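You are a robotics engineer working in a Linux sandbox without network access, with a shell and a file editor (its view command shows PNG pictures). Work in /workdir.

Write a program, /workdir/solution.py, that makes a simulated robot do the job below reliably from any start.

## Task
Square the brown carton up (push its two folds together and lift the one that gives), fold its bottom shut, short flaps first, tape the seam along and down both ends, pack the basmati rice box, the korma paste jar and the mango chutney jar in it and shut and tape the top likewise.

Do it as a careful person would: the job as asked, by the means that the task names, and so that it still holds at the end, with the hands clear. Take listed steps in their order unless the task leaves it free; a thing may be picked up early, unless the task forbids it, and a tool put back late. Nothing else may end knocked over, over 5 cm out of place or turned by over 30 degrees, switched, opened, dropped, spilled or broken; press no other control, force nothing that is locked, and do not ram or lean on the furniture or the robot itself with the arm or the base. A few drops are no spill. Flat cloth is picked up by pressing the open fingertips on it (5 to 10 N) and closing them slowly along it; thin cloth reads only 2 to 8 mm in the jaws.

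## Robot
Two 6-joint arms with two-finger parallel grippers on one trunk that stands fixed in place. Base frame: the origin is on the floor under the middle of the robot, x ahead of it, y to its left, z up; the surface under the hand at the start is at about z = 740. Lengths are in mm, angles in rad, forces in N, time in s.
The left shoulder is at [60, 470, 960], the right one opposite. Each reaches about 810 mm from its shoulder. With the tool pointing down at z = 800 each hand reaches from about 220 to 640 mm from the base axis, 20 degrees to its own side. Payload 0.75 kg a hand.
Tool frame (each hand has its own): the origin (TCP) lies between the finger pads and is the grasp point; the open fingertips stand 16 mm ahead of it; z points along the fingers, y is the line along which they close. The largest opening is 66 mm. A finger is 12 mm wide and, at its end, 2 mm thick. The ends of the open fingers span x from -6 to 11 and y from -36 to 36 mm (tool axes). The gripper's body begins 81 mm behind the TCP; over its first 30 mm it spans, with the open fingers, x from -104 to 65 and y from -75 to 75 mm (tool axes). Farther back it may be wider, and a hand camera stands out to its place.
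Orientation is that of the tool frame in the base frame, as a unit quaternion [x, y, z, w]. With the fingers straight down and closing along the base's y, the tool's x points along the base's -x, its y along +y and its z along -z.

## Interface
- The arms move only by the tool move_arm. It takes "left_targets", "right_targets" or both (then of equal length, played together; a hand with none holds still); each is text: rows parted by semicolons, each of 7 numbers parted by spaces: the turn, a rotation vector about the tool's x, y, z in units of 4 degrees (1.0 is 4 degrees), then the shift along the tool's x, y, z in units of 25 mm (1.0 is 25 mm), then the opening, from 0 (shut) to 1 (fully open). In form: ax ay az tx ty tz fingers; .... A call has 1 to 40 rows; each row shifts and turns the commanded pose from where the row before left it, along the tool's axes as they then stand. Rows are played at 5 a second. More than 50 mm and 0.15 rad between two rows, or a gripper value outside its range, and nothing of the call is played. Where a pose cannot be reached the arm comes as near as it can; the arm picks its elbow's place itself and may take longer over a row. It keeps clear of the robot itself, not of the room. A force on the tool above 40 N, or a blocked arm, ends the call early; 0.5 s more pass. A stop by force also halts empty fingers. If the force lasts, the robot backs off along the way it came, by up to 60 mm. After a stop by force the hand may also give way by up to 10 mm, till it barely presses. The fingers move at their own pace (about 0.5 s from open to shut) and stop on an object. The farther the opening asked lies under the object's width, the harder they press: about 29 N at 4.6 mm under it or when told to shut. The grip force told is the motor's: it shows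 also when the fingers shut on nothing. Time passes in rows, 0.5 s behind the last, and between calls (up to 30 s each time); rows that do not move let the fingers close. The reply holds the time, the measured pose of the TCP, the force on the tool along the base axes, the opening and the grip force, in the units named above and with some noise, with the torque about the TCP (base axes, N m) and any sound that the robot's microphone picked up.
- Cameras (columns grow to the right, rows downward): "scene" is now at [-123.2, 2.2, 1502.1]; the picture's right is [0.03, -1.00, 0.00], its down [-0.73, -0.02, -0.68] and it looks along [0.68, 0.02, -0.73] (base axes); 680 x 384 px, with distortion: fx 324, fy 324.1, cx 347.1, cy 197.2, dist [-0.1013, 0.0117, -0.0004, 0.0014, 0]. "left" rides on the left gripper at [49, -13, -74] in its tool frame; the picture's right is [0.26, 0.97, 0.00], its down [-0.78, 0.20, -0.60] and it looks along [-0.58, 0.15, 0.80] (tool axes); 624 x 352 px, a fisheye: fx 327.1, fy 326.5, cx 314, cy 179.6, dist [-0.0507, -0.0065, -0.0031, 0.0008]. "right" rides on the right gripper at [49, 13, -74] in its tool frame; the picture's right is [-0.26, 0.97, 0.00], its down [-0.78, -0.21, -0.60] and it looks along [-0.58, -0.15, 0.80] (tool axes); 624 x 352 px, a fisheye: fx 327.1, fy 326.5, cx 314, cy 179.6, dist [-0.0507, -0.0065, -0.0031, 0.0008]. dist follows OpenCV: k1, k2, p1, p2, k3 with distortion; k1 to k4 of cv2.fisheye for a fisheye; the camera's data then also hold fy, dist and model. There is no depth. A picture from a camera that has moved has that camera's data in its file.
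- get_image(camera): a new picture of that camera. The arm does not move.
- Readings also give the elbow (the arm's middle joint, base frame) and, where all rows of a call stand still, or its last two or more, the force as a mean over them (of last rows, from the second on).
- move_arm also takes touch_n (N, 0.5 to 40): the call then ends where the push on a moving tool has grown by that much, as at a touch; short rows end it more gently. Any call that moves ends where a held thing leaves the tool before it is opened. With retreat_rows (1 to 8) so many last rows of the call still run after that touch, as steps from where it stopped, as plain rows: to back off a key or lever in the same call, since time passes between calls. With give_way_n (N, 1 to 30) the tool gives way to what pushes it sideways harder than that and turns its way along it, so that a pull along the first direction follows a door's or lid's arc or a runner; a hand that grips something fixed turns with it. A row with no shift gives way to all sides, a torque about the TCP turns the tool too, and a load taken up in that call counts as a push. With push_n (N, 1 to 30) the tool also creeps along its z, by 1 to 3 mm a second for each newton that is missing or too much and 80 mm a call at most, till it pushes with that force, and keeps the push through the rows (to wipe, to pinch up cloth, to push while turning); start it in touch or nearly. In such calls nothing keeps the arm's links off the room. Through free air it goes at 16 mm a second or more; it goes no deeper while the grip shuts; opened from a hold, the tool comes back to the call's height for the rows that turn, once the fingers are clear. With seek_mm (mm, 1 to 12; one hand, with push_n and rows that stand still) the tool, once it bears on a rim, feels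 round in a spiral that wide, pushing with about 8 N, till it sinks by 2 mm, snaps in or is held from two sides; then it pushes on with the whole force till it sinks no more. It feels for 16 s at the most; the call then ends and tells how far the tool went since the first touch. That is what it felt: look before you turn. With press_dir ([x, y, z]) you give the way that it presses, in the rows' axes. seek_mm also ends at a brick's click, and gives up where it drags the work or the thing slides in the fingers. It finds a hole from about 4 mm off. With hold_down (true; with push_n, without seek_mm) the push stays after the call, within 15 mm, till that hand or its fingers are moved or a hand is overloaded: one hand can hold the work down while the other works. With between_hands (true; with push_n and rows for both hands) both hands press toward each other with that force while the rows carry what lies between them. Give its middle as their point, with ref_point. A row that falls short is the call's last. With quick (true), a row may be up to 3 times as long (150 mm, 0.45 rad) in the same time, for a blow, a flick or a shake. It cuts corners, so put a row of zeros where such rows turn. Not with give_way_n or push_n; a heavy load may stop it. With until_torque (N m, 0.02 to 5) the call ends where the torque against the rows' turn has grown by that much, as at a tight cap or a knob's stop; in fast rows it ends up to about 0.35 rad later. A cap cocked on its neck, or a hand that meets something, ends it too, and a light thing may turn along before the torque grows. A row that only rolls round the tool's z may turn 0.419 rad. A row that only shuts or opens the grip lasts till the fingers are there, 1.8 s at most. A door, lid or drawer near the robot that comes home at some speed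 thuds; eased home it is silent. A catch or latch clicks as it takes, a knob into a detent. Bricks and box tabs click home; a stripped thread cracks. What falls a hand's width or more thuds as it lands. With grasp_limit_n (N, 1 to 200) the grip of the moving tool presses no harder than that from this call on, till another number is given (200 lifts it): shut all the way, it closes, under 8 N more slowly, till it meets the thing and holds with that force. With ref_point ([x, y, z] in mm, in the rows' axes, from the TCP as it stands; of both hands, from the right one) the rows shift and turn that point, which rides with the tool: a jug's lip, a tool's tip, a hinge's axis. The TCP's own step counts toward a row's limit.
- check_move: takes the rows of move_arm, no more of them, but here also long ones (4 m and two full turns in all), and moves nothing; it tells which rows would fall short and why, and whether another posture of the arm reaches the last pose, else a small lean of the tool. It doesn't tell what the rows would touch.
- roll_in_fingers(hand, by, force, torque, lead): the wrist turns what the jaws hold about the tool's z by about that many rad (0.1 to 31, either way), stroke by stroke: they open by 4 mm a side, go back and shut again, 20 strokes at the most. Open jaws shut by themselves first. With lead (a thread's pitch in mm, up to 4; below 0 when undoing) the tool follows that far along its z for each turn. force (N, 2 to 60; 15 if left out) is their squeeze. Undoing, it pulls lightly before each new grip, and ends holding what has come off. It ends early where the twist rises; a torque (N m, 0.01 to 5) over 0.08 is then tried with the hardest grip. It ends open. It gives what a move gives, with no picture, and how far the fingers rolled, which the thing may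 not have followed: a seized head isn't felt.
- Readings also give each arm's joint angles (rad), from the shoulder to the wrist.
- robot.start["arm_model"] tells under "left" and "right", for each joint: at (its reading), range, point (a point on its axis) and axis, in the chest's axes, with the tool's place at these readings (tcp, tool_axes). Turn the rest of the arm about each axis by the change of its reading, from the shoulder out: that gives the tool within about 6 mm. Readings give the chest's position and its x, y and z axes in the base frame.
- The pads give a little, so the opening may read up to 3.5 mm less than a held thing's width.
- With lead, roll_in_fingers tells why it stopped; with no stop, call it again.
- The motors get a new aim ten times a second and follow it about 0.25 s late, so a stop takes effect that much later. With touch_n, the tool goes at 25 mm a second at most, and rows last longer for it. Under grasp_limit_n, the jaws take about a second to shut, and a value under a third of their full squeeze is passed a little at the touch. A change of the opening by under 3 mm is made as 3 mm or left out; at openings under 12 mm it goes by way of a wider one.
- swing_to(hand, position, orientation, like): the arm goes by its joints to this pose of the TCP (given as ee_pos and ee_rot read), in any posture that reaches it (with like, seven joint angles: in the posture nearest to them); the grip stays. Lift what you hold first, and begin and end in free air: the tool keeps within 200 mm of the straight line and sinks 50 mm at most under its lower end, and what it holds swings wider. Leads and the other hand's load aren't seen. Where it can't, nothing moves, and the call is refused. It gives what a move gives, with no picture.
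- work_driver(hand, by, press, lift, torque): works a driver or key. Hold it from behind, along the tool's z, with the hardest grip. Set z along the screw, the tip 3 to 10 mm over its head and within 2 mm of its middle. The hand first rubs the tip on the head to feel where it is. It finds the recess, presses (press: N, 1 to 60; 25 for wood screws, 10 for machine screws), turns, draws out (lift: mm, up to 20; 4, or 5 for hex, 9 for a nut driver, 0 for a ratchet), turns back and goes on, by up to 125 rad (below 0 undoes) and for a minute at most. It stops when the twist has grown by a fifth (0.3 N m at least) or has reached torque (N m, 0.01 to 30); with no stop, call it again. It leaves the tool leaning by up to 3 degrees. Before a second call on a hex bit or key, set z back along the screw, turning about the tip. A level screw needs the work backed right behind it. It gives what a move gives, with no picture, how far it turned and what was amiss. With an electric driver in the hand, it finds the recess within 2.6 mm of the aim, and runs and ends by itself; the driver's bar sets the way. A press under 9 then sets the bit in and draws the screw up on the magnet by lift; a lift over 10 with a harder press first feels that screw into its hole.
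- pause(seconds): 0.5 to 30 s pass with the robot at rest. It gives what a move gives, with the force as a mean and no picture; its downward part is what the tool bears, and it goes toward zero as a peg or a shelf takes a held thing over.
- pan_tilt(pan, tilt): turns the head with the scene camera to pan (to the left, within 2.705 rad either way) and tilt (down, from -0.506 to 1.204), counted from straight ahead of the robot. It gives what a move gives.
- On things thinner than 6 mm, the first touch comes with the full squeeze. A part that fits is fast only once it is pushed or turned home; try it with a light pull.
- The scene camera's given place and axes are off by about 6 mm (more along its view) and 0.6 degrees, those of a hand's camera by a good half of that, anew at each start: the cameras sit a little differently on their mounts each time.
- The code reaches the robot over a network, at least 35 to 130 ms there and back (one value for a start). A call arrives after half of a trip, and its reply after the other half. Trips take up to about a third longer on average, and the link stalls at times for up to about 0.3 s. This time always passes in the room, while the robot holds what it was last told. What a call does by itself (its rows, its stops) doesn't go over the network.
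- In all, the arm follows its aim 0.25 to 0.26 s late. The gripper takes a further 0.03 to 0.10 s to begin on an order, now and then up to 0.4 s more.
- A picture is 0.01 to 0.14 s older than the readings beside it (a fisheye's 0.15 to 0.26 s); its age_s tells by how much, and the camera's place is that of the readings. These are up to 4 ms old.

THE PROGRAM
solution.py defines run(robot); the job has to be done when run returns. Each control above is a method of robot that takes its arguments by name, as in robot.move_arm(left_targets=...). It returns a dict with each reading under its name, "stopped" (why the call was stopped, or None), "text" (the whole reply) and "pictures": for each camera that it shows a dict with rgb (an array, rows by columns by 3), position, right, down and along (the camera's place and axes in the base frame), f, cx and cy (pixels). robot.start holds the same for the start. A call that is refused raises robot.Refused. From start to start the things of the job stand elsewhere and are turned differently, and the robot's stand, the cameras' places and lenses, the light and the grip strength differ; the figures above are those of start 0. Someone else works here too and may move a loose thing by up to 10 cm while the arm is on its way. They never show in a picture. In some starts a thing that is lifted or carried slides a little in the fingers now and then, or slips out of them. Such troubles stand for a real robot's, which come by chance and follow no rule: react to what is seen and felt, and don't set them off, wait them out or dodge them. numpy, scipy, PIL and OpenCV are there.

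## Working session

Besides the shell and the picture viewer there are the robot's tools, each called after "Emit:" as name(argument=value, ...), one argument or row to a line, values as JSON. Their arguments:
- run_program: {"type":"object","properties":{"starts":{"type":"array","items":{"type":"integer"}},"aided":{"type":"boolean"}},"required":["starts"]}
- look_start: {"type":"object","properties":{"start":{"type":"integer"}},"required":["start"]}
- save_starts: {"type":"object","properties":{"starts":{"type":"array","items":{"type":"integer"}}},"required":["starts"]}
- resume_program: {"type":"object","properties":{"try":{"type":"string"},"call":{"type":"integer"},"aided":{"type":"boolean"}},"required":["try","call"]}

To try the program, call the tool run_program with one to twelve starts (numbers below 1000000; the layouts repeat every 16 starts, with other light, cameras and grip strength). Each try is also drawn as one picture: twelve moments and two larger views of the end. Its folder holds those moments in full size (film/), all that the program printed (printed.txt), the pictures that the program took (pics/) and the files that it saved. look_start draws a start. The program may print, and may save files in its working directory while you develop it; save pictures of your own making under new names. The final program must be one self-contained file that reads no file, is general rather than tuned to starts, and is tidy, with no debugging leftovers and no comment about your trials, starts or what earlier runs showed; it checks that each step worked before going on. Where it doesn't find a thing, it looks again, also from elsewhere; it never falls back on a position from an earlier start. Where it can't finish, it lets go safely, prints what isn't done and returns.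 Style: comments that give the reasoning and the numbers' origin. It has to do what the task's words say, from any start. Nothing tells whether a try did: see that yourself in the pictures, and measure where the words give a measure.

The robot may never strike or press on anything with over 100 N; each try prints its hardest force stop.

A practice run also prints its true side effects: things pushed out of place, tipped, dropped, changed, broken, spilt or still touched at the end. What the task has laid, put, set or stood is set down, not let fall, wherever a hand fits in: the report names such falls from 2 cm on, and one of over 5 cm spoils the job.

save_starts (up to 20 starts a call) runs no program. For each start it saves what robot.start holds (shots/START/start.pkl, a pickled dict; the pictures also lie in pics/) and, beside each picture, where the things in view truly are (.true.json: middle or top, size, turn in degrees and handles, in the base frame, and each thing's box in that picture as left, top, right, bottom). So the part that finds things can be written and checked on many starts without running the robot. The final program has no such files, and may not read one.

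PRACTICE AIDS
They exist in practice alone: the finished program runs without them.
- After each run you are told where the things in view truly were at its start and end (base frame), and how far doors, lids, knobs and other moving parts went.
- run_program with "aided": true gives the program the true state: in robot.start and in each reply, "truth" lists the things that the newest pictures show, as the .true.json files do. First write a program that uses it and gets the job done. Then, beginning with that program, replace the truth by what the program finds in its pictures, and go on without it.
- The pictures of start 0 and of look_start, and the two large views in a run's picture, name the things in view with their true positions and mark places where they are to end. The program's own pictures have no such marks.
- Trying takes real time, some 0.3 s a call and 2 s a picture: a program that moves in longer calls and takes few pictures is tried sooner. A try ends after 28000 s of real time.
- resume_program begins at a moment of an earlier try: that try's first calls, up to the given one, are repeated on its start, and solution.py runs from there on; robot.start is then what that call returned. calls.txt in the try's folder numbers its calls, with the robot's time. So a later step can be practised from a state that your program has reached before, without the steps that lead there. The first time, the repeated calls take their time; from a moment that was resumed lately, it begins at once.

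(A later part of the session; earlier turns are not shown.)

Emit:
run_program(
  starts=[0,1,3,4,5,6,7,8],
  aided=true,
)

```text
start 0: the program ran to its end; ended at 194 s after 117 calls; force stops 0; side effects: kit carton right bottom is still touched; kit carton front bottom is still touched; picture: runs/103_start0/film.png
truly, at the start (base frame, mm): basmati rice box middle [599.0, 146.0, 773.0], turned 169.0 degrees; brown carton inside top [360.0, -138.0, 818.0], turned -99.0 degrees; korma paste jar middle [384.0, 104.0, 773.0], turned -155.0 degrees; mango chutney jar middle [480.0, 38.0, 773.0], turned 110.0 degrees; lid middle [384.0, 104.0, 802.0], turned -155.0 degrees; brown carton left bottom flap middle [326.0, -97.0, 748.0], turned to 0.0 degrees (shut 90.0, open 0.0); brown carton front bottom flap middle [317.0, -131.0, 742.0], turned to 0.0 degrees (shut 90.0, open 0.0); brown carton left wall middle [410.0, -111.0, 748.0], turned to 2.0 degrees (shut 90.0, open 0.0); lid middle [480.0, 38.0, 802.0], turned 110.0 degrees; brown carton back bottom flap middle [293.0, -279.0, 751.0], turned to 0.0 degrees (shut 90.0, open 0.0); brown carton back wall middle [380.0, -293.0, 751.0], turned to 178.0 degrees (shut 90.0, open 0.0); brown carton left top flap middle [494.0, -125.0, 748.0], turned to 0.0 degrees (shut 90.0, open 0.0); brown carton front top flap middle [492.0, -160.0, 742.0], turned to 0.0 degrees (shut 90.0, open 0.0); brown carton back top flap middle [468.0, -308.0, 751.0], turned to 0.0 degrees (shut 90.0, open 0.0); gold star middle [445.0, 295.0, 777.0], turned -90.0 degrees; wooden bead middle [380.0, 356.0, 752.0], turned 90.0 degrees
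truly, at the end (base frame, mm): brown carton middle [339.0, 19.0, 866.0], turned -89.0 degrees; basmati rice box middle [343.0, 282.0, 773.0], turned 136.0 degrees; korma paste jar middle [479.0, 178.0, 773.0], turned -141.0 degrees; mango chutney jar middle [298.0, 207.0, 773.0], turned 111.0 degrees; brown carton right bottom flap middle [368.0, -161.0, 951.0], turned to -3.5 degrees (shut 90.0, open 0.0); brown carton back bottom flap middle [404.0, -118.0, 955.0], turned to -1.4 degrees (shut 90.0, open 0.0); brown carton front bottom flap middle [348.0, 19.0, 954.0], turned to 13.9 degrees (shut 90.0, open 0.0); brown carton left bottom flap middle [379.0, 64.0, 951.0], turned to -11.0 degrees (shut 90.0, open 0.0); brown carton right wall middle [370.0, -161.0, 866.0], turned to 23.2 degrees (shut 90.0, open 0.0); brown carton back wall middle [403.0, -118.0, 866.0], turned to 156.8 degrees (shut 90.0, open 0.0); brown carton left wall middle [372.0, 61.0, 866.0], turned to 23.2 degrees (shut 90.0, open 0.0); brown carton right top flap middle [370.0, -161.0, 782.0], turned to -1.1 degrees (shut 90.0, open 0.0); brown carton back top flap middle [402.0, -118.0, 778.0], turned to 2.1 degrees (shut 90.0, open 0.0); brown carton left top flap middle [373.0, 62.0, 782.0], turned to -1.4 degrees (shut 90.0, open 0.0); brown carton front top flap middle [339.0, 19.0, 778.0], turned to -0.2 degrees (shut 90.0, open 0.0); lid middle [298.0, 207.0, 802.0], turned 111.0 degrees
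truly, parts that move: brown carton left bottom flap turns from 90 (shut) to 0 (open) degrees: 0 at the start, -11 to 0 on the way, -11 at the end; brown carton front bottom flap turns from 90 (shut) to 0 (open) degrees: 0 at the start, 0 to 13.9 on the way, 13.9 at the end; brown carton left wall turns from 90 (shut) to 0 (open) degrees: 2 at the start, 2 to 89.6 on the way, 23.2 at the end; brown carton back bottom flap turns from 90 (shut) to 0 (open) degrees: 0 at the start, -12.6 to 3.7 on the way, -1.4 at the end; brown carton back wall turns from 90 (shut) to 0 (open) degrees: 178 at the start, 90.4 to 178 on the way, 156.8 at the end; brown carton left top flap turns from 90 (shut) to 0 (open) degrees: 0 at the start, -1.5 to 0 on the way, -1.4 at the end; brown carton front top flap turns from 90 (shut) to 0 (open) degrees: 0 at the start, -0.3 to 2 on the way, -0.2 at the end; brown carton back top flap turns from 90 (shut) to 0 (open) degrees: 0 at the start, -0.9 to 2.7 on the way, 2.1 at the end

start 1: the program ran to its end; ended at 186 s after 117 calls; force stops 0; side effects: kit carton right bottom is still touched; kit carton front bottom is still touched; picture: runs/103_start1/film.png
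truly, at the start (base frame, mm): brown carton middle [393.0, -140.0, 742.0], turned -100.0 degrees; basmati rice box middle [548.0, 122.0, 773.0], turned -7.0 degrees; brown carton inside top [349.0, -133.0, 818.0], turned -100.0 degrees; korma paste jar middle [419.0, 52.0, 773.0], turned 98.0 degrees; mango chutney jar middle [389.0, 158.0, 773.0], turned 29.0 degrees; lid middle [389.0, 158.0, 802.0], turned 29.0 degrees; lid middle [419.0, 52.0, 802.0], turned 98.0 degrees; brown carton back wall middle [368.0, -288.0, 751.0], turned to 178.0 degrees (shut 90.0, open 0.0); brown carton left wall middle [399.0, -106.0, 748.0], turned to 2.0 degrees (shut 90.0, open 0.0); brown carton back bottom flap middle [280.0, -273.0, 751.0], turned to 0.0 degrees (shut 90.0, open 0.0); brown carton front bottom flap middle [305.0, -126.0, 742.0], turned to 0.0 degrees (shut 90.0, open 0.0); brown carton left bottom flap middle [315.0, -92.0, 748.0], turned to 0.0 degrees (shut 90.0, open 0.0); brown carton back top flap middle [456.0, -303.0, 751.0], turned to 0.0 degrees (shut 90.0, open 0.0); brown carton front top flap middle [480.0, -155.0, 742.0], turned to 0.0 degrees (shut 90.0, open 0.0); brown carton left top flap middle [482.0, -120.0, 748.0], turned to 0.0 degrees (shut 90.0, open 0.0); carton leaflet middle [647.0, -166.0, 873.0], turned -87.0 degrees
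truly, at the end (base frame, mm): brown carton middle [334.0, 29.0, 866.0], turned -90.0 degrees; basmati rice box middle [328.0, 242.0, 773.0], turned -47.0 degrees; korma paste jar middle [442.0, 210.0, 773.0], turned 114.0 degrees; mango chutney jar middle [273.0, 184.0, 773.0], turned 19.0 degrees; brown carton right bottom flap middle [363.0, -152.0, 951.0], turned to -1.4 degrees (shut 90.0, open 0.0); brown carton back bottom flap middle [399.0, -110.0, 955.0], turned to -5.1 degrees (shut 90.0, open 0.0); brown carton left bottom flap middle [374.0, 73.0, 951.0], turned to -11.4 degrees (shut 90.0, open 0.0); brown carton front bottom flap middle [344.0, 29.0, 954.0], turned to 14.3 degrees (shut 90.0, open 0.0); brown carton right wall middle [364.0, -151.0, 866.0], turned to 22.6 degrees (shut 90.0, open 0.0); brown carton back wall middle [396.0, -110.0, 866.0], turned to 157.4 degrees (shut 90.0, open 0.0); brown carton left wall middle [367.0, 70.0, 866.0], turned to 22.6 degrees (shut 90.0, open 0.0); brown carton right top flap middle [364.0, -151.0, 782.0], turned to 0.5 degrees (shut 90.0, open 0.0); brown carton back top flap middle [396.0, -110.0, 778.0], turned to 0.2 degrees (shut 90.0, open 0.0); brown carton left top flap middle [368.0, 70.0, 782.0], turned to -1.4 degrees (shut 90.0, open 0.0); brown carton front top flap middle [334.0, 29.0, 778.0], turned to -0.4 degrees (shut 90.0, open 0.0); lid middle [273.0, 184.0, 802.0], turned 19.0 degrees
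truly, parts that move: brown carton back wall turns from 90 (shut) to 0 (open) degrees: 178 at the start, 90.7 to 178 on the way, 157.4 at the end; brown carton left wall turns from 90 (shut) to 0 (open) degrees: 2 at the start, 2 to 89.3 on the way, 22.6 at the end; brown carton back bottom flap turns from 90 (shut) to 0 (open) degrees: 0 at the start, -20 to 0 on the way, -5.1 at the end; brown carton front bottom flap turns from 90 (shut) to 0 (open) degrees: 0 at the start, 0 to 14.3 on the way, 14.3 at the end; brown carton left bottom flap turns from 90 (shut) to 0 (open) degrees: 0 at the start, -11.4 to 0 on the way, -11.4 at the end; brown carton back top flap turns from 90 (shut) to 0 (open) degrees: 0 at the start, -1.5 to 0.2 on the way, 0.2 at the end; brown carton front top flap turns from 90 (shut) to 0 (open) degrees: 0 at the start, -0.4 to 2.3 on the way, -0.4 at the end; brown carton left top flap turns from 90 (shut) to 0 (open) degrees: 0 at the start, -1.8 to 0 on the way, -1.4 at the end
solution.py:1060: UserWarning: Optimal rotation is not uniquely or poorly defined for the given sets of vectors.
  A, B = np.array(A), np.array(B, float); R = Rotation.align_vectors(B - B.mean(0), A - A.mean(0))[0].as_matrix(); c = B.mean(0) - R @ A.mean(0)

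start 3: the program ran to its end; ended at 115 s after 79 calls; force stops 1, the hardest at 40 N; side effects: kit carton is still touched; kit carton right is still touched; picture: runs/103_start3/film.png
truly, at the start (base frame, mm): brown carton middle [445.0, -55.0, 742.0], turned -90.0 degrees; basmati rice box middle [561.0, 149.0, 773.0], turned 129.0 degrees; brown carton inside top [400.0, -55.0, 818.0], turned -90.0 degrees; korma paste jar middle [395.0, 218.0, 773.0], turned 142.0 degrees; mango chutney jar middle [500.0, 273.0, 773.0], turned -144.0 degrees; lid middle [395.0, 218.0, 802.0], turned 142.0 degrees; brown carton left bottom flap middle [360.0, -20.0, 748.0], turned to 0.0 degrees (shut 90.0, open 0.0); lid middle [500.0, 273.0, 802.0], turned -144.0 degrees; brown carton front bottom flap middle [356.0, -55.0, 742.0], turned to 0.0 degrees (shut 90.0, open 0.0); brown carton back bottom flap middle [356.0, -205.0, 751.0], turned to 0.0 degrees (shut 90.0, open 0.0); brown carton left wall middle [445.0, -20.0, 748.0], turned to 2.0 degrees (shut 90.0, open 0.0); gold star middle [445.0, 395.0, 777.0], turned -90.0 degrees; brown carton back wall middle [445.0, -205.0, 751.0], turned to 178.0 degrees (shut 90.0, open 0.0); brown carton left top flap middle [530.0, -20.0, 748.0], turned to 0.0 degrees (shut 90.0, open 0.0); red candle middle [532.0, 423.0, 773.0], turned 90.0 degrees; wooden bead middle [380.0, 456.0, 752.0], turned 90.0 degrees
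truly, at the end (base frame, mm): brown carton middle [424.0, -31.0, 754.0], turned -91.0 degrees; basmati rice box middle [300.0, 245.0, 773.0], turned 90.0 degrees; brown carton inside top [378.0, -22.0, 830.0], turned -91.0 degrees; korma paste jar middle [407.0, 238.0, 773.0], turned 140.0 degrees; mango chutney jar middle [500.0, 273.0, 773.0], turned -144.0 degrees; brown carton left wall middle [424.0, 4.0, 757.0], turned to 2.0 degrees (shut 90.0, open 0.0); brown carton right wall middle [420.0, -215.0, 776.0], turned to 2.0 degrees (shut 90.0, open 0.0); brown carton right bottom flap middle [335.0, -213.0, 775.0], turned to -0.0 degrees (shut 90.0, open 0.0); brown carton left bottom flap middle [340.0, 6.0, 756.0], turned to -0.6 degrees (shut 90.0, open 0.0); brown carton left top flap middle [509.0, 3.0, 759.0], turned to 0.0 degrees (shut 90.0, open 0.0); brown carton back wall middle [420.0, -179.0, 779.0], turned to 178.0 degrees (shut 90.0, open 0.0); brown carton right top flap middle [505.0, -217.0, 778.0], turned to -0.0 degrees (shut 90.0, open 0.0); brown carton front bottom flap middle [335.0, -29.0, 753.0], turned to 1.0 degrees (shut 90.0, open 0.0); brown carton back bottom flap middle [332.0, -178.0, 777.0], turned to 0.0 degrees (shut 90.0, open 0.0); brown carton front top flap middle [513.0, -33.0, 756.0], turned to 0.2 degrees (shut 90.0, open 0.0); brown carton back top flap middle [509.0, -181.0, 781.0], turned to 0.0 degrees (shut 90.0, open 0.0)
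truly, parts that move: brown carton left bottom flap turns from 90 (shut) to 0 (open) degrees: 0 at the start, -0.6 to 0 on the way, -0.6 at the end; brown carton front bottom flap turns from 90 (shut) to 0 (open) degrees: 0 at the start, 0 to 1 on the way, 1 at the end; brown carton back bottom flap turns from 90 (shut) to 0 (open) degrees: 0 at the start, 0 to 0 on the way, 0 at the end; brown carton left wall turns from 90 (shut) to 0 (open) degrees: 2 at the start, 2 to 2 on the way, 2 at the end; brown carton back wall turns from 90 (shut) to 0 (open) degrees: 178 at the start, 178 to 178 on the way, 178 at the end; brown carton left top flap turns from 90 (shut) to 0 (open) degrees: 0 at the start, 0 to 0 on the way, 0 at the end; brown carton back top flap turns from 90 (shut) to 0 (open) degrees: 0 at the start, 0 to 0 on the way, 0 at the end; brown carton front top flap turns from 90 (shut) to 0 (open) degrees: 0 at the start, 0 to 0.2 on the way, 0.2 at the end

start 4: the program ran to its end; ended at 135 s after 83 calls; force stops 0; side effects: none; picture: runs/103_start4/film.png
truly, at the start (base frame, mm): basmati rice box middle [576.0, 154.0, 773.0], turned -12.0 degrees; brown carton inside top [372.0, -120.0, 818.0], turned -95.0 degrees; korma paste jar middle [304.0, 58.0, 773.0], turned 22.0 degrees; mango chutney jar middle [403.0, 205.0, 773.0], turned -109.0 degrees; brown carton left wall middle [419.0, -89.0, 748.0], turned to 2.0 degrees (shut 90.0, open 0.0); brown carton front bottom flap middle [328.0, -116.0, 742.0], turned to 0.0 degrees (shut 90.0, open 0.0); brown carton left bottom flap middle [335.0, -81.0, 748.0], turned to 0.0 degrees (shut 90.0, open 0.0); brown carton back wall middle [403.0, -273.0, 751.0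], turned to 178.0 degrees (shut 90.0, open 0.0); brown carton back bottom flap middle [314.0, -265.0, 751.0], turned to 0.0 degrees (shut 90.0, open 0.0); brown carton front top flap middle [504.0, -131.0, 742.0], turned to 0.0 degrees (shut 90.0, open 0.0); brown carton left top flap middle [504.0, -96.0, 748.0], turned to 0.0 degrees (shut 90.0, open 0.0); brown carton back top flap middle [491.0, -281.0, 751.0], turned to 0.0 degrees (shut 90.0, open 0.0); lid middle [304.0, 58.0, 802.0], turned 22.0 degrees; lid middle [403.0, 205.0, 802.0], turned -109.0 degrees; carton leaflet middle [682.0, -180.0, 873.0], turned -90.0 degrees; red tape gun middle [406.0, -518.0, 769.0], turned 11.0 degrees
truly, at the end (base frame, mm): brown carton middle [331.0, -153.0, 742.0], turned -73.0 degrees; basmati rice box middle [505.0, 168.0, 773.0], turned -45.0 degrees; brown carton inside top [288.0, -166.0, 818.0], turned -73.0 degrees; korma paste jar middle [281.0, 191.0, 773.0], turned 22.0 degrees; mango chutney jar middle [403.0, 206.0, 773.0], turned -108.0 degrees; brown carton back bottom flap middle [283.0, -298.0, 829.0], turned to 0.0 degrees (shut 90.0, open 0.0); brown carton right bottom flap middle [301.0, -344.0, 784.0], turned to -0.1 degrees (shut 90.0, open 0.0); brown carton back wall middle [368.0, -272.0, 829.0], turned to 146.2 degrees (shut 90.0, open 0.0); brown carton front bottom flap middle [246.0, -179.0, 742.0], turned to 0.7 degrees (shut 90.0, open 0.0); brown carton left bottom flap middle [235.0, -132.0, 787.0], turned to -0.0 degrees (shut 90.0, open 0.0); brown carton back top flap middle [453.0, -246.0, 829.0], turned to 0.1 degrees (shut 90.0, open 0.0); brown carton left wall middle [316.0, -106.0, 787.0], turned to 33.8 degrees (shut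 90.0, open 0.0); brown carton front top flap middle [416.0, -127.0, 742.0], turned to 0.2 degrees (shut 90.0, open 0.0); red tape gun middle [406.0, -511.0, 769.0], turned 8.0 degrees; brown carton left top flap middle [398.0, -81.0, 787.0], turned to 0.0 degrees (shut 90.0, open 0.0); wooden bead middle [330.0, 468.0, 752.0], turned 90.0 degrees
truly, parts that move: brown carton left wall turns from 90 (shut) to 0 (open) degrees: 2 at the start, 2 to 101 on the way, 33.8 at the end; brown carton front bottom flap turns from 90 (shut) to 0 (open) degrees: 0 at the start, 0 to 0.7 on the way, 0.7 at the end; brown carton left bottom flap turns from 90 (shut) to 0 (open) degrees: 0 at the start, 0 to 0 on the way, -0 at the end; brown carton back wall turns from 90 (shut) to 0 (open) degrees: 178 at the start, 79 to 178 on the way, 146.2 at the end; brown carton back bottom flap turns from 90 (shut) to 0 (open) degrees: 0 at the start, 0 to 0 on the way, 0 at the end; brown carton front top flap turns from 90 (shut) to 0 (open) degrees: 0 at the start, 0 to 0.4 on the way, 0.2 at the end; brown carton left top flap turns from 90 (shut) to 0 (open) degrees: 0 at the start, 0 to 0 on the way, 0 at the end; brown carton back top flap turns from 90 (shut) to 0 (open) degrees: 0 at the start, 0 to 0.1 on the way, 0.1 at the end

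start 5: the program ran to its end; ended at 85 s after 58 calls; force stops 1, the hardest at 40 N; side effects: kit rice is still touched; picture: runs/103_start5/film.png
truly, at the start (base frame, mm): basmati rice box middle [664.0, 201.0, 773.0], turned -175.0 degrees; brown carton inside top [435.0, -70.0, 818.0], turned -108.0 degrees; korma paste jar middle [383.0, 107.0, 773.0], turned -79.0 degrees; mango chutney jar middle [548.0, 132.0, 773.0], turned 138.0 degrees; brown carton front bottom flap middle [393.0, -57.0, 742.0], turned to 0.0 degrees (shut 90.0, open 0.0); brown carton left bottom flap middle [407.0, -25.0, 748.0], turned to 0.0 degrees (shut 90.0, open 0.0); lid middle [383.0, 107.0, 802.0], turned -79.0 degrees; brown carton back bottom flap middle [347.0, -200.0, 751.0], turned to 0.0 degrees (shut 90.0, open 0.0); brown carton left wall middle [488.0, -50.0, 748.0], turned to 2.0 degrees (shut 90.0, open 0.0); brown carton back wall middle [432.0, -227.0, 751.0], turned to 178.0 degrees (shut 90.0, open 0.0); red tree stand middle [535.0, 710.0, 855.0], turned -90.0 degrees; wooden bead middle [430.0, 530.0, 752.0], turned 90.0 degrees; brown carton left top flap middle [569.0, -76.0, 748.0], turned to 0.0 degrees (shut 90.0, open 0.0); brown carton front top flap middle [562.0, -111.0, 742.0], turned to 0.0 degrees (shut 90.0, open 0.0); brown carton back top flap middle [517.0, -253.0, 751.0], turned to 0.0 degrees (shut 90.0, open 0.0); lid middle [548.0, 132.0, 802.0], turned 138.0 degrees
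truly, at the end (base frame, mm): basmati rice box middle [656.0, 205.0, 776.0], turned -174.0 degrees; brown carton inside top [435.0, -70.0, 818.0], turned -108.0 degrees; korma paste jar middle [481.0, 212.0, 773.0], turned -62.0 degrees; mango chutney jar middle [332.0, 225.0, 773.0], turned 125.0 degrees; white candle middle [627.0, 373.0, 773.0], turned 90.0 degrees; lid middle [481.0, 212.0, 802.0], turned -62.0 degrees; red candle middle [582.0, 373.0, 773.0], turned 90.0 degrees; white candle middle [627.0, 418.0, 773.0], turned 90.0 degrees; gold star middle [495.0, 345.0, 777.0], turned -90.0 degrees; white candle middle [582.0, 418.0, 773.0], turned 90.0 degrees; candle holder middle [605.0, 440.0, 748.0], turned -90.0 degrees; red candle middle [627.0, 463.0, 773.0], turned 90.0 degrees; wooden bead middle [492.0, 437.0, 752.0], turned 90.0 degrees; brown carton left top flap middle [569.0, -76.0, 748.0], turned to 0.0 degrees (shut 90.0, open 0.0); wooden bead middle [430.0, 406.0, 752.0], turned 90.0 degrees; brown carton left wall middle [488.0, -50.0, 748.0], turned to 2.0 degrees (shut 90.0, open 0.0)
truly, parts that move: brown carton front bottom flap turns from 90 (shut) to 0 (open) degrees: 0 at the start, 0 to 0 on the way, 0 at the end; brown carton left bottom flap turns from 90 (shut) to 0 (open) degrees: 0 at the start, 0 to 0 on the way, 0 at the end; brown carton back bottom flap turns from 90 (shut) to 0 (open) degrees: 0 at the start, 0 to 0 on the way, 0 at the end; brown carton left wall turns from 90 (shut) to 0 (open) degrees: 2 at the start, 2 to 2 on the way, 2 at the end; brown carton back wall turns from 90 (shut) to 0 (open) degrees: 178 at the start, 178 to 178 on the way, 178 at the end; brown carton left top flap turns from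 90 (shut) to 0 (open) degrees: 0 at the start, 0 to 0 on the way, 0 at the end; brown carton front top flap turns from 90 (shut) to 0 (open) degrees: 0 at the start, 0 to 0 on the way, 0 at the end; brown carton back top flap turns from 90 (shut) to 0 (open) degrees: 0 at the start, 0 to 0 on the way, 0 at the end

start 6: the program ran to its end; ended at 132 s after 86 calls; force stops 1, the hardest at 40 N; side effects: none; picture: runs/103_start6/film.png
truly, at the start (base frame, mm): basmati rice box middle [490.0, -28.0, 773.0], turned -100.0 degrees; brown carton inside top [400.0, -205.0, 818.0], turned -90.0 degrees; korma paste jar middle [604.0, 99.0, 773.0], turned 142.0 degrees; mango chutney jar middle [493.0, 167.0, 773.0], turned 62.0 degrees; brown carton left bottom flap middle [360.0, -170.0, 748.0], turned to 0.0 degrees (shut 90.0, open 0.0); brown carton front bottom flap middle [356.0, -205.0, 742.0], turned to 0.0 degrees (shut 90.0, open 0.0); brown carton left wall middle [445.0, -170.0, 748.0], turned to 2.0 degrees (shut 90.0, open 0.0); brown carton back bottom flap middle [356.0, -355.0, 751.0], turned to 0.0 degrees (shut 90.0, open 0.0); brown carton back wall middle [445.0, -355.0, 751.0], turned to 178.0 degrees (shut 90.0, open 0.0); brown carton left top flap middle [530.0, -170.0, 748.0], turned to 0.0 degrees (shut 90.0, open 0.0); brown carton front top flap middle [534.0, -205.0, 742.0], turned to 0.0 degrees (shut 90.0, open 0.0); brown carton back top flap middle [534.0, -355.0, 751.0], turned to 0.0 degrees (shut 90.0, open 0.0); lid middle [493.0, 167.0, 802.0], turned 62.0 degrees; gold star middle [445.0, 245.0, 777.0], turned -90.0 degrees; carton leaflet middle [732.0, -280.0, 873.0], turned -90.0 degrees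; wooden bead middle [380.0, 306.0, 752.0], turned 90.0 degrees
truly, at the end (base frame, mm): brown carton middle [422.0, -87.0, 742.0], turned -91.0 degrees; basmati rice box middle [289.0, 243.0, 773.0], turned 93.0 degrees; brown carton inside top [377.0, -86.0, 818.0], turned -91.0 degrees; korma paste jar middle [372.0, 223.0, 773.0], turned -158.0 degrees; mango chutney jar middle [493.0, 167.0, 773.0], turned 62.0 degrees; brown carton right wall middle [417.0, -273.0, 744.0], turned to 2.0 degrees (shut 90.0, open 0.0); brown carton left wall middle [422.0, -52.0, 748.0], turned to 2.0 degrees (shut 90.0, open 0.0); brown carton right bottom flap middle [332.0, -270.0, 744.0], turned to -0.0 degrees (shut 90.0, open 0.0); brown carton left top flap middle [507.0, -54.0, 748.0], turned to 0.0 degrees (shut 90.0, open 0.0); brown carton back wall middle [418.0, -237.0, 751.0], turned to 178.0 degrees (shut 90.0, open 0.0); brown carton left bottom flap middle [337.0, -50.0, 748.0], turned to 0.0 degrees (shut 90.0, open 0.0); brown carton back bottom flap middle [329.0, -235.0, 751.0], turned to 0.0 degrees (shut 90.0, open 0.0); brown carton back top flap middle [507.0, -239.0, 751.0], turned to 0.0 degrees (shut 90.0, open 0.0); brown carton front top flap middle [510.0, -89.0, 742.0], turned to 0.0 degrees (shut 90.0, open 0.0); brown carton front bottom flap middle [333.0, -85.0, 742.0], turned to 0.0 degrees (shut 90.0, open 0.0); lid middle [372.0, 223.0, 802.0], turned -158.0 degrees
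truly, parts that move: brown carton left bottom flap turns from 90 (shut) to 0 (open) degrees: 0 at the start, 0 to 0 on the way, 0 at the end; brown carton front bottom flap turns from 90 (shut) to 0 (open) degrees: 0 at the start, 0 to 0 on the way, 0 at the end; brown carton left wall turns from 90 (shut) to 0 (open) degrees: 2 at the start, 2 to 2 on the way, 2 at the end; brown carton back bottom flap turns from 90 (shut) to 0 (open) degrees: 0 at the start, 0 to 0 on the way, 0 at the end; brown carton back wall turns from 90 (shut) to 0 (open) degrees: 178 at the start, 178 to 178 on the way, 178 at the end; brown carton left top flap turns from 90 (shut) to 0 (open) degrees: 0 at the start, 0 to 0 on the way, 0 at the end; brown carton front top flap turns from 90 (shut) to 0 (open) degrees: 0 at the start, 0 to 0 on the way, 0 at the end; brown carton back top flap turns from 90 (shut) to 0 (open) degrees: 0 at the start, 0 to 0 on the way, 0 at the end

start 7: the program ran to its end; ended at 188 s after 115 calls; force stops 0; side effects: kit carton right bottom is still touched; kit carton front bottom is still touched; picture: runs/103_start7/film.png
truly, at the start (base frame, mm): brown carton middle [395.0, -205.0, 742.0], turned -90.0 degrees; basmati rice box middle [560.0, 41.0, 773.0], turned 42.0 degrees; brown carton inside top [350.0, -205.0, 818.0], turned -90.0 degrees; korma paste jar middle [353.0, 42.0, 773.0], turned 1.0 degrees; mango chutney jar middle [447.0, 156.0, 773.0], turned -149.0 degrees; brown carton back wall middle [395.0, -355.0, 751.0], turned to 178.0 degrees (shut 90.0, open 0.0); lid middle [353.0, 42.0, 802.0], turned 1.0 degrees; brown carton back bottom flap middle [306.0, -355.0, 751.0], turned to 0.0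 degrees (shut 90.0, open 0.0); brown carton back top flap middle [484.0, -355.0, 751.0], turned to 0.0 degrees (shut 90.0, open 0.0); brown carton left wall middle [395.0, -170.0, 748.0], turned to 2.0 degrees (shut 90.0, open 0.0); brown carton front bottom flap middle [306.0, -205.0, 742.0], turned to 0.0 degrees (shut 90.0, open 0.0); brown carton front top flap middle [484.0, -205.0, 742.0], turned to 0.0 degrees (shut 90.0, open 0.0); brown carton left bottom flap middle [310.0, -170.0, 748.0], turned to 0.0 degrees (shut 90.0, open 0.0); brown carton left top flap middle [480.0, -170.0, 748.0], turned to 0.0 degrees (shut 90.0, open 0.0); lid middle [447.0, 156.0, 802.0], turned -149.0 degrees; carton leaflet middle [682.0, -280.0, 873.0], turned -90.0 degrees
truly, at the end (base frame, mm): brown carton middle [343.0, 16.0, 866.0], turned -90.0 degrees; basmati rice box middle [245.0, 293.0, 773.0], turned -87.0 degrees; korma paste jar middle [484.0, 178.0, 773.0], turned 15.0 degrees; mango chutney jar middle [274.0, 183.0, 773.0], turned -155.0 degrees; brown carton right bottom flap middle [370.0, -165.0, 951.0], turned to -1.8 degrees (shut 90.0, open 0.0); brown carton back bottom flap middle [405.0, -124.0, 955.0], turned to -4.0 degrees (shut 90.0, open 0.0); brown carton front bottom flap middle [349.0, 16.0, 955.0], turned to 10.0 degrees (shut 90.0, open 0.0); brown carton left bottom flap middle [379.0, 59.0, 951.0], turned to -7.6 degrees (shut 90.0, open 0.0); brown carton right wall middle [371.0, -165.0, 866.0], turned to 21.7 degrees (shut 90.0, open 0.0); brown carton back wall middle [402.0, -124.0, 866.0], turned to 158.3 degrees (shut 90.0, open 0.0); brown carton left wall middle [374.0, 57.0, 866.0], turned to 21.7 degrees (shut 90.0, open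 0.0); brown carton right top flap middle [370.0, -165.0, 782.0], turned to -0.7 degrees (shut 90.0, open 0.0); brown carton back top flap middle [401.0, -124.0, 778.0], turned to 2.1 degrees (shut 90.0, open 0.0); brown carton left top flap middle [375.0, 57.0, 781.0], turned to -1.4 degrees (shut 90.0, open 0.0); brown carton front top flap middle [342.0, 16.0, 778.0], turned to -0.8 degrees (shut 90.0, open 0.0); lid middle [274.0, 183.0, 802.0], turned -155.0 degrees
truly, parts that move: brown carton back wall turns from 90 (shut) to 0 (open) degrees: 178 at the start, 90.8 to 178 on the way, 158.3 at the end; brown carton back bottom flap turns from 90 (shut) to 0 (open) degrees: 0 at the start, -15.9 to 1.8 on the way, -4 at the end; brown carton back top flap turns from 90 (shut) to 0 (open) degrees: 0 at the start, -1 to 2.1 on the way, 2.1 at the end; brown carton left wall turns from 90 (shut) to 0 (open) degrees: 2 at the start, 2 to 89.2 on the way, 21.7 at the end; brown carton front bottom flap turns from 90 (shut) to 0 (open) degrees: 0 at the start, 0 to 10 on the way, 10 at the end; brown carton front top flap turns from 90 (shut) to 0 (open) degrees: 0 at the start, -0.8 to 2.2 on the way, -0.8 at the end; brown carton left bottom flap turns from 90 (shut) to 0 (open) degrees: 0 at the start, -7.6 to 0 on the way, -7.6 at the end; brown carton left top flap turns from 90 (shut) to 0 (open) degrees: 0 at the start, -1.7 to 0 on the way, -1.4 at the end

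start 8: the program ran to its end; ended at 127 s after 83 calls; force stops 0; side effects: none; picture: runs/103_start8/film.png
truly, at the start (base frame, mm): basmati rice box middle [599.0, 126.0, 773.0], turned 9.0 degrees; brown carton inside top [396.0, -111.0, 818.0], turned -117.0 degrees; korma paste jar middle [477.0, 81.0, 773.0], turned 10.0 degrees; mango chutney jar middle [314.0, 87.0, 773.0], turned -32.0 degrees; lid middle [314.0, 87.0, 802.0], turned -32.0 degrees; brown carton back wall middle [367.0, -264.0, 751.0], turned to 178.0 degrees (shut 90.0, open 0.0); lid middle [477.0, 81.0, 802.0], turned 10.0 degrees; brown carton back bottom flap middle [288.0, -224.0, 751.0], turned to 0.0 degrees (shut 90.0, open 0.0); brown carton back top flap middle [446.0, -305.0, 751.0], turned to 0.0 degrees (shut 90.0, open 0.0); brown carton front bottom flap middle [357.0, -90.0, 742.0], turned to 0.0 degrees (shut 90.0, open 0.0); brown carton left wall middle [452.0, -100.0, 748.0], turned to 2.0 degrees (shut 90.0, open 0.0); brown carton left bottom flap middle [376.0, -61.0, 748.0], turned to 0.0 degrees (shut 90.0, open 0.0); brown carton front top flap middle [515.0, -172.0, 742.0], turned to 0.0 degrees (shut 90.0, open 0.0); brown carton left top flap middle [527.0, -139.0, 748.0], turned to 0.0 degrees (shut 90.0, open 0.0); gold star middle [445.0, 295.0, 777.0], turned -90.0 degrees; wooden bead middle [380.0, 356.0, 752.0], turned 90.0 degrees
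truly, at the end (base frame, mm): brown carton middle [452.0, -102.0, 742.0], turned -117.0 degrees; basmati rice box middle [311.0, 311.0, 773.0], turned -49.0 degrees; brown carton inside top [412.0, -81.0, 818.0], turned -117.0 degrees; korma paste jar middle [306.0, 215.0, 773.0], turned 6.0 degrees; mango chutney jar middle [491.0, 188.0, 773.0], turned -8.0 degrees; brown carton left wall middle [468.0, -71.0, 748.0], turned to 2.0 degrees (shut 90.0, open 0.0); brown carton right wall middle [367.0, -266.0, 744.0], turned to 2.0 degrees (shut 90.0, open 0.0); brown carton left top flap middle [543.0, -110.0, 748.0], turned to 0.0 degrees (shut 90.0, open 0.0); brown carton left bottom flap middle [393.0, -32.0, 748.0], turned to 0.0 degrees (shut 90.0, open 0.0); brown carton back wall middle [383.0, -235.0, 751.0], turned to 178.0 degrees (shut 90.0, open 0.0); brown carton right bottom flap middle [291.0, -227.0, 744.0], turned to -0.0 degrees (shut 90.0, open 0.0); brown carton back top flap middle [462.0, -276.0, 751.0], turned to 0.0 degrees (shut 90.0, open 0.0); brown carton front top flap middle [531.0, -143.0, 742.0], turned to -0.0 degrees (shut 90.0, open 0.0); brown carton front bottom flap middle [373.0, -61.0, 742.0], turned to -0.0 degrees (shut 90.0, open 0.0); brown carton back bottom flap middle [304.0, -194.0, 751.0], turned to 0.0 degrees (shut 90.0, open 0.0); lid middle [491.0, 188.0, 802.0], turned -8.0 degrees
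truly, parts that move: brown carton back wall turns from 90 (shut) to 0 (open) degrees: 178 at the start, 178 to 178 on the way, 178 at the end; brown carton back bottom flap turns from 90 (shut) to 0 (open) degrees: 0 at the start, 0 to 0 on the way, 0 at the end; brown carton back top flap turns from 90 (shut) to 0 (open) degrees: 0 at the start, 0 to 0 on the way, 0 at the end; brown carton front bottom flap turns from 90 (shut) to 0 (open) degrees: 0 at the start, 0 to 0 on the way, -0 at the end; brown carton left wall turns from 90 (shut) to 0 (open) degrees: 2 at the start, 2 to 2 on the way, 2 at the end; brown carton left bottom flap turns from 90 (shut) to 0 (open) degrees: 0 at the start, 0 to 0 on the way, 0 at the end; brown carton front top flap turns from 90 (shut) to 0 (open) degrees: 0 at the start, 0 to 0 on the way, -0 at the end; brown carton left top flap turns from 90 (shut) to 0 (open) degrees: 0 at the start, 0 to 0 on the way, 0 at the end
```

```bash
cd /workdir && for d in runs/103_*; do echo "## $d"; grep '^== ' $d/log.txt | tail -1; grep 'Setback\|GiveUp\|Error\|MOVED' $d/log.txt | grep -v raise| cut -c1-200; done
```

```text
## runs/103_start0
== 5 square @112 t=186 real 281
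<run_path>.Setback: a short flap is not in the jaws
## runs/103_start1
== 5 square @112 t=178 real 277
<run_path>.Setback: a short flap is not in the jaws
## runs/103_start3
== 3 open_up @66 t=92 real 137
<run_path>.Setback: stopped in row 10 (left hand): the force on the tool passed its limit at 40 N (the readings are from after the stop); the commanded pose is now the measured one
## runs/103_start4
== 4 stand_up @79 t=127 real 195
<run_path>.Setback: an arm fell short of its way
## runs/103_start5
== 1 make_room @13 t=16 real 21
<run_path>.Setback: stopped in row 5 (left hand): the force on the tool passed its limit at 40 N (the readings are from after the stop); the commanded pose is now the measured one
## runs/103_start6
== 3 open_up @75 t=118 real 170
<run_path>.Setback: stopped in row 7 (right hand): the force on the tool passed its limit at 40 N (the readings are from after the stop); the commanded pose is now the measured one
## runs/103_start7
== 5 square @110 t=180 real 288
<run_path>.Setback: a short flap is not in the jaws
## runs/103_start8
== 2 fetch_all @64 t=100 real 153
<run_path>.Setback: the left arm cannot follow its way to [520.  15. 771.]
```

```bash
cd /workdir && sed -n '/== 4 /,$p' runs/103_start0/log.txt | grep -v '^  File\|^Trace\|^ *$\|    [a-z]' | cut -c1-175; echo; sed -n '/== 3 /,$p' runs/103_start3/log.txt | grep -v '^  File\|^Trace\|^ *$\|    [a-z]' | cut -c1-150; echo; sed -n '/== 3 /,$p' runs/103_start6/log.txt | grep -v '^  File\|^Trace\|^ *$\|    [a-z]'| cut -c1-150;  echo; sed -n '/== 3 /,$p' runs/103_start4/log.txt | grep -v '^  File\|^Trace\|^ *$\|    [a-z]'| cut -c1-190; tail -22 runs/103_start5/log.txt | grep '\[' | cut -c1-130
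```

```text
== 4 stand_up @102 t=164 real 250
  [103] r [ 282 -193  973] e[ 0 -1  0] F[ 0 -1  3] w65.9 | (416,-67) 0 t0 lw=34
  [104] r [ 281 -193  862] e[-1 -1 -1] F[-2  1  4] w65.9 | (416,-67) 0 t0 lw=34
  [105] r [ 306 -191  832] e[-2  1 -2] F[0 0 4] w65.9 | (416,-67) 0 t0 lw=34
  [106] r [ 307 -193  832] e[-1  0 -2] F[-1 -1  5] w5.9 | (409,-46) -1 t14 bbf=-13 ftf=2 lw=2
  [107] r [ 393 -113 1017] e[-1 -1 -8] F[ -9 -11  -6] w2.3 | (363,-53) 0 t5 bbf=-2 lw=26
  [108] r [ 399 -114  993] e[ 5 -1 18] F[ 5  4 28] w2.5 | (368,-50) -0 t0 bbf=4 lw=24 rbf=-2
  [109] r [ 394 -113  971] e[ 1 -1 -4] F[0 1 3] w32.5 | (367,-50) -0 t0 lw=24
  [110] r [ 319 -190 1031] e[ 0  3 -9] F[8 7 3] w32.5 | (367,-50) -0 t0 lw=24
  [111] r [ 302 -469 1056] e[ -16 -276   16] F[7 0 2] w32.5 | 
   [112] bottom up [366.9 -50.1] psi -0.0 sh 24 flaps [ 0 -1  0  1 -1  0  1  1] tilt 1 z 866 
== 5 square @112 t=186 real 281
  [113] l [ 297  150 1020] e[-4  2 -6] F[-5  7 -2] w49.1 | r [ 285 -241 1021] e[-4 -3 -5] F[-5 -4 -2] w49.6 | (367,-50) -0 t0 lw=24
  [114] l [ 364   59 1020] e[-3 -1 -6] F[-11  13  -5] w49.1 | r [ 364 -160 1021] e[-3  0 -5] F[-8 -8 -3] w49.6 | (367,-50) -0 t0 lw=24
  [115] l [ 371   60 1007] e[ 4  0 26] F[ 7 -5 34] w48.9 | r [ 365 -161  980] e[-2 -1 -1] F[0 0 4] w49.4 | (369,-50) -0 t0 bbf=-2 btf=3 fbf=4 lbf=-2 lw=24
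  [116] l [ 364   52 1006] e[-3 -8 25] F[  7 -13  32] w0.0 | r [ 366 -161  978] e[-1 -1 -4] F[-4 -3  0] w2.5 | (369,-50) 1 t0 btf=2 fbf=14 lbf=-11 lw=23 rbf=-4
<run_path>.Setback: a short flap is not in the jaws

== 3 open_up @66 t=92 real 137
  [67] l [348 164 899] e[-1  0 -1] F[0 1 4] w0.0 | r [ 312 -384  900] e[ 0 -1  0] F[ 2 -1  4] w16.0 | (421,-53) -1 t0 lw=2
  [68] l [422  85 781] e[-2  1 -3] F[2 0 3] w0.0 | r [ 416 -347  786] e[ 0 -1 -2] F[1 0 4] w16.0 | (421,-53) -1 t0 lw=2
   [69] lying [420.9 -52.7] psi -0.6 sh 2 flaps [0 0 0 0 0 0 0 0] tilt 0 z 742 
  [70] l [420  86 763] e[-3  2 -5] F[-2  2  5] w0.0 | r [ 414 -347  770] e[-1 -1 -2] F[2 0 3] w16.0 | (421,-53) -1 t0 lw=2
  [71] l [420  86 759] e[-4  2 -4] F[-1  1  4] w0.0 | r [ 414 -347  766] e[-2 -1 -2] F[1 0 4] w16.0 | (421,-53) -1 t0 lw=2
  [72] l [419  87 754] e[-5  3 -5] F[-3  3  5] w0.0 | r [ 414 -347  763] e[-2 -1 -1] F[ 2 -1  5] w16.0 | (421,-53) -1 t0 lw=2
  [73] l [419  86 753] e[-4  3 -3] F[-2  3  6] w0.0 | r [ 414 -348  763] e[-2 -2  2] F[-5 -3 16] w15.4 | (421,-53) -1 t0 lw=2
  [74] l [425  84 753] e[18 17  2] F[ 1 10 14] w0.0 | r [ 412 -313  762] e[  5 -20  -3] F[ -3 -12  10] w13.9 | (423,-37) -2 t0 lw=2
  [75] l [426  82 753] e[31 29  2] F[ 2 16 18] w0.0 | r [ 412 -314  762] e[ 11 -42  -4] F[ -5 -26  21] w13.8 | (424,-37) -2 t0 lw=2
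  [76] l [426  82 753] e[31 29  0] F[ 3 15 15] w0.0 | r [ 410 -311  774] e[  9 -42 -17] F[  2 -19  -6] w11.5 | (424,-37) -2 t2 lw=2
  [77] l [426  85 753] e[21 21 -2] F[ 2 10  9] w0.0 | r [ 415 -301  835] e[ 10 -44 -17] F[ -2 -20  -4] w11.8 | (426,-32) -1 t10 lw=2
    >>[78] stopped in row 10 (left hand): the force on the tool passed its limit at 40 N (the readings are from after the stop); the commanded pose is
  [78] l [425  88 754] e[  1 -16   3] F[-3  7 12] w0.0 | r [ 413 -305  801] e[-3 28 35] F[ 7  2 -6] w16.0 | (424,-31) -1 t5 lw=2
<run_path>.Setback: stopped in row 10 (left hand): the force on the tool passed its limit at 40 N (the readings are from after the stop); the commande

== 3 open_up @75 t=118 real 170
  [76] l [351 134 899] e[-1  2 -1] F[ 2 -1  4] w0.0 | r [ 307 -407  900] e[-1  1  0] F[1 0 3] w15.9 | (422,-87) -1 t0 lw=2
  [77] l [424  51 779] e[-1  2 -5] F[1 0 4] w0.0 | r [ 414 -380  786] e[-1  0 -3] F[2 1 5] w15.9 | (422,-87) -1 t0 lw=2
   [78] lying [421.6 -87.2] psi -1.4 sh 2 flaps [0 0 0 0 0 0 0 0] tilt 0 z 742 
  [79] l [421  53 763] e[-4  3 -7] F[-6  4  4] w0.0 | r [ 413 -380  770] e[-1  0 -2] F[2 1 4] w15.9 | (422,-87) -1 t0 lw=2
  [80] l [421  53 758] e[-4  4 -7] F[-7  6  4] w0.0 | r [ 412 -380  767] e[-2  0 -2] F[ 1 -1  4] w15.9 | (422,-87) -1 t0 lw=2
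  [81] l [421  53 755] e[-4  4 -7] F[-5  4  5] w0.0 | r [ 412 -380  763] e[-3  0 -1] F[-3 -1  8] w15.9 | (422,-87) -1 t0 lw=2
  [82] l [421  53 751] e[-4  4 -7] F[-5  4  4] w0.0 | r [ 412 -381  763] e[-2 -1  2] F[-7 -4 19] w15.4 | (422,-87) -1 t0 lw=2
  [83] l [421  53 749] e[-4  3 -5] F[-3  4  6] w0.0 | (422,-87) -1 t0 lw=2
  [84] l [421  53 749] e[-4  3 -1] F[-15  14  16] w0.0 | (422,-87) -1 t0 lw=2
    >>[85] stopped in row 7 (right hand): the force on the tool passed its limit at 40 N (the readings are from after the stop); the commanded pose is
  [85] l [421  53 749] e[14 21  2] F[-2  3  4] w0.0 | r [ 414 -374  763] e[  6 -48  -2] F[3 0 1] w15.9 | (422,-87) -1 t0 lw=2
<run_path>.Setback: stopped in row 7 (right hand): the force on the tool passed its limit at 40 N (the readings are from after the stop); the commande

== 3 open_up @62 t=92 real 133
  [63] l [340 135 901] e[0 1 1] F[1 0 4] w0.0 | r [ 303 -408  901] e[-1 -1  1] F[1 0 4] w16.0 | (411,-87) 0 t0 lw=2
  [64] l [410  51 780] e[ 0  1 -4] F[ 3 -1  2] w0.0 | r [ 409 -381  788] e[-1 -1 -1] F[1 0 4] w16.0 | (410,-87) 0 t0 lw=2
   [65] lying [410.4 -87.1] psi 0.1 sh 2 flaps [0 0 0 0 0 0 0 0] tilt 0 z 742 
  [66] l [408  52 764] e[-2  2 -4] F[-1  0  4] w0.0 | r [ 408 -381  769] e[-2 -1 -2] F[0 0 3] w16.0 | (410,-87) 0 t0 lw=2
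  [67] l [408  52 761] e[-2  2 -4] F[-1  0  4] w0.0 | r [ 408 -381  765] e[-2 -1 -2] F[-1  0  4] w16.0 | (410,-87) 0 t0 lw=2
  [68] l [408  52 757] e[-2  2 -3] F[-3  1  6] w0.0 | r [ 408 -381  761] e[-2 -1 -2] F[-2  0  4] w16.0 | (410,-87) 0 t0 lw=2
  [69] l [408  52 757] e[-2  2  0] F[-5  7 13] w0.0 | r [ 409 -381  760] e[-2 -1  1] F[-5 -1 12] w16.0 | (410,-87) 0 t0 lw=2
  [70] l [412  49 757] e[19 15  2] F[-1 12 17] w0.0 | r [ 408 -346  758] e[  4 -19  -5] F[  6 -11   3] w14.6 | (414,-73) -1 t0 lw=2
  [71] l [412  49 757] e[31 27  2] F[-3 22 22] w0.0 | r [ 410 -346  757] e[ 12 -39  -5] F[  1 -23  10] w13.3 | (415,-73) -1 t0 lw=2
  [72] l [412  49 757] e[31 27  0] F[ 1 18 18] w0.0 | r [ 410 -344  777] e[ 12 -40 -10] F[  6 -19  -5] w12.7 | (415,-73) -1 t0 lw=9
  [73] l [412  49 757] e[21 18 -2] F[-3 12 11] w0.0 | r [ 410 -319  840] e[  9 -27  -9] F[ -1 -14   1] w14.3 | (415,-73) -1 t0 lw=36
  [74] l [411  50 757] e[ 9  8 -2] F[-5  8  7] w0.0 | r [ 410 -201  903] e[  7 -18  -8] F[ -7 -10   0] w15.0 | (411,-104) -2 t0 lw=101
  [75] l [403  69 757] e[ -7  -5 -13] F[ 7 -9 -4] w0.0 | r [ 408 -344  854] e[ -3   0 -10] F[ 8  2 -6] w16.0 | (374,-108) 9 t1 lw=40
  [76] l [336 156 929] e[ -1   0 -11] F[10 -6 -2] w0.0 | r [ 308 -379  936] e[ 1  2 -4] F[ 8  1 -1] w16.0 | (331,-153) 17 t0 
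  [77] l [ 300  469 1051] e[-38 312 111] F[ 1 -1 -6] w0.0 | 
  [78] r [ 300 -469 1052] e[ -8 -88 112] F[ 2  0 -3] w16.0 | 
   [79] lying [ 331.4 -153.2] psi 17.3 sh 34 flaps [0 0 1 0 0 0 0 0] tilt 0 z 742 
== 4 stand_up @79 t=127 real 195
  [80] r [ 239 -313  969] e[ 0 -1 -4] F[3 5 2] w65.5 | (331,-153) 17 t0 lw=34
  [81] r [ 239 -314  864] e[ 0 -1  0] F[0 1 3] w65.5 | (331,-153) 17 t0 lw=34
    >>[82] right hand out of reach, approached as far as the arm can: row 4 (row 4: the arm would meet the robot's body; short by 9.0 mm and 0.035 rad)
  [82] r [ 256 -306  843] e[-8 -2  8] F[0 1 4] w65.5 | (331,-153) 17 t0 lw=34
<run_path>.Setback: an arm fell short of its way
     rice box [664.0, 201.0, 773.0] -175.0 0 was [664. 201.]
  [53] l [662 202 802] e[-2  1 -5] F[ 4 -2  4] w65.5 | 
  [54] l [661 202 791] e[ -5   2 -11] F[-22  10   2] w65.5 | 
  [55] l [664 201 797] e[ -5   2 -11] F[-22  10   2] w65.5 | 
  [56] l [665 200 797] e[ -4   1 -11] F[-11   6   3] w46.8 | 
    >>[57] stopped in row 5 (left hand): the force on the tool passed its limit at 40 N (the readings are from after the stop); th
  [57] l [657 204 800] e[ -12    5 -105] F[-20   9  -2] w46.2 | 
    getattr(job, Job.STEPS[i])()
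    self.play({h: path[1:] + path[-1:] * rest for h, path in paths.items()}, **options)
    raise Setback(reply["stopped"] or "an arm fell short of its way")
```

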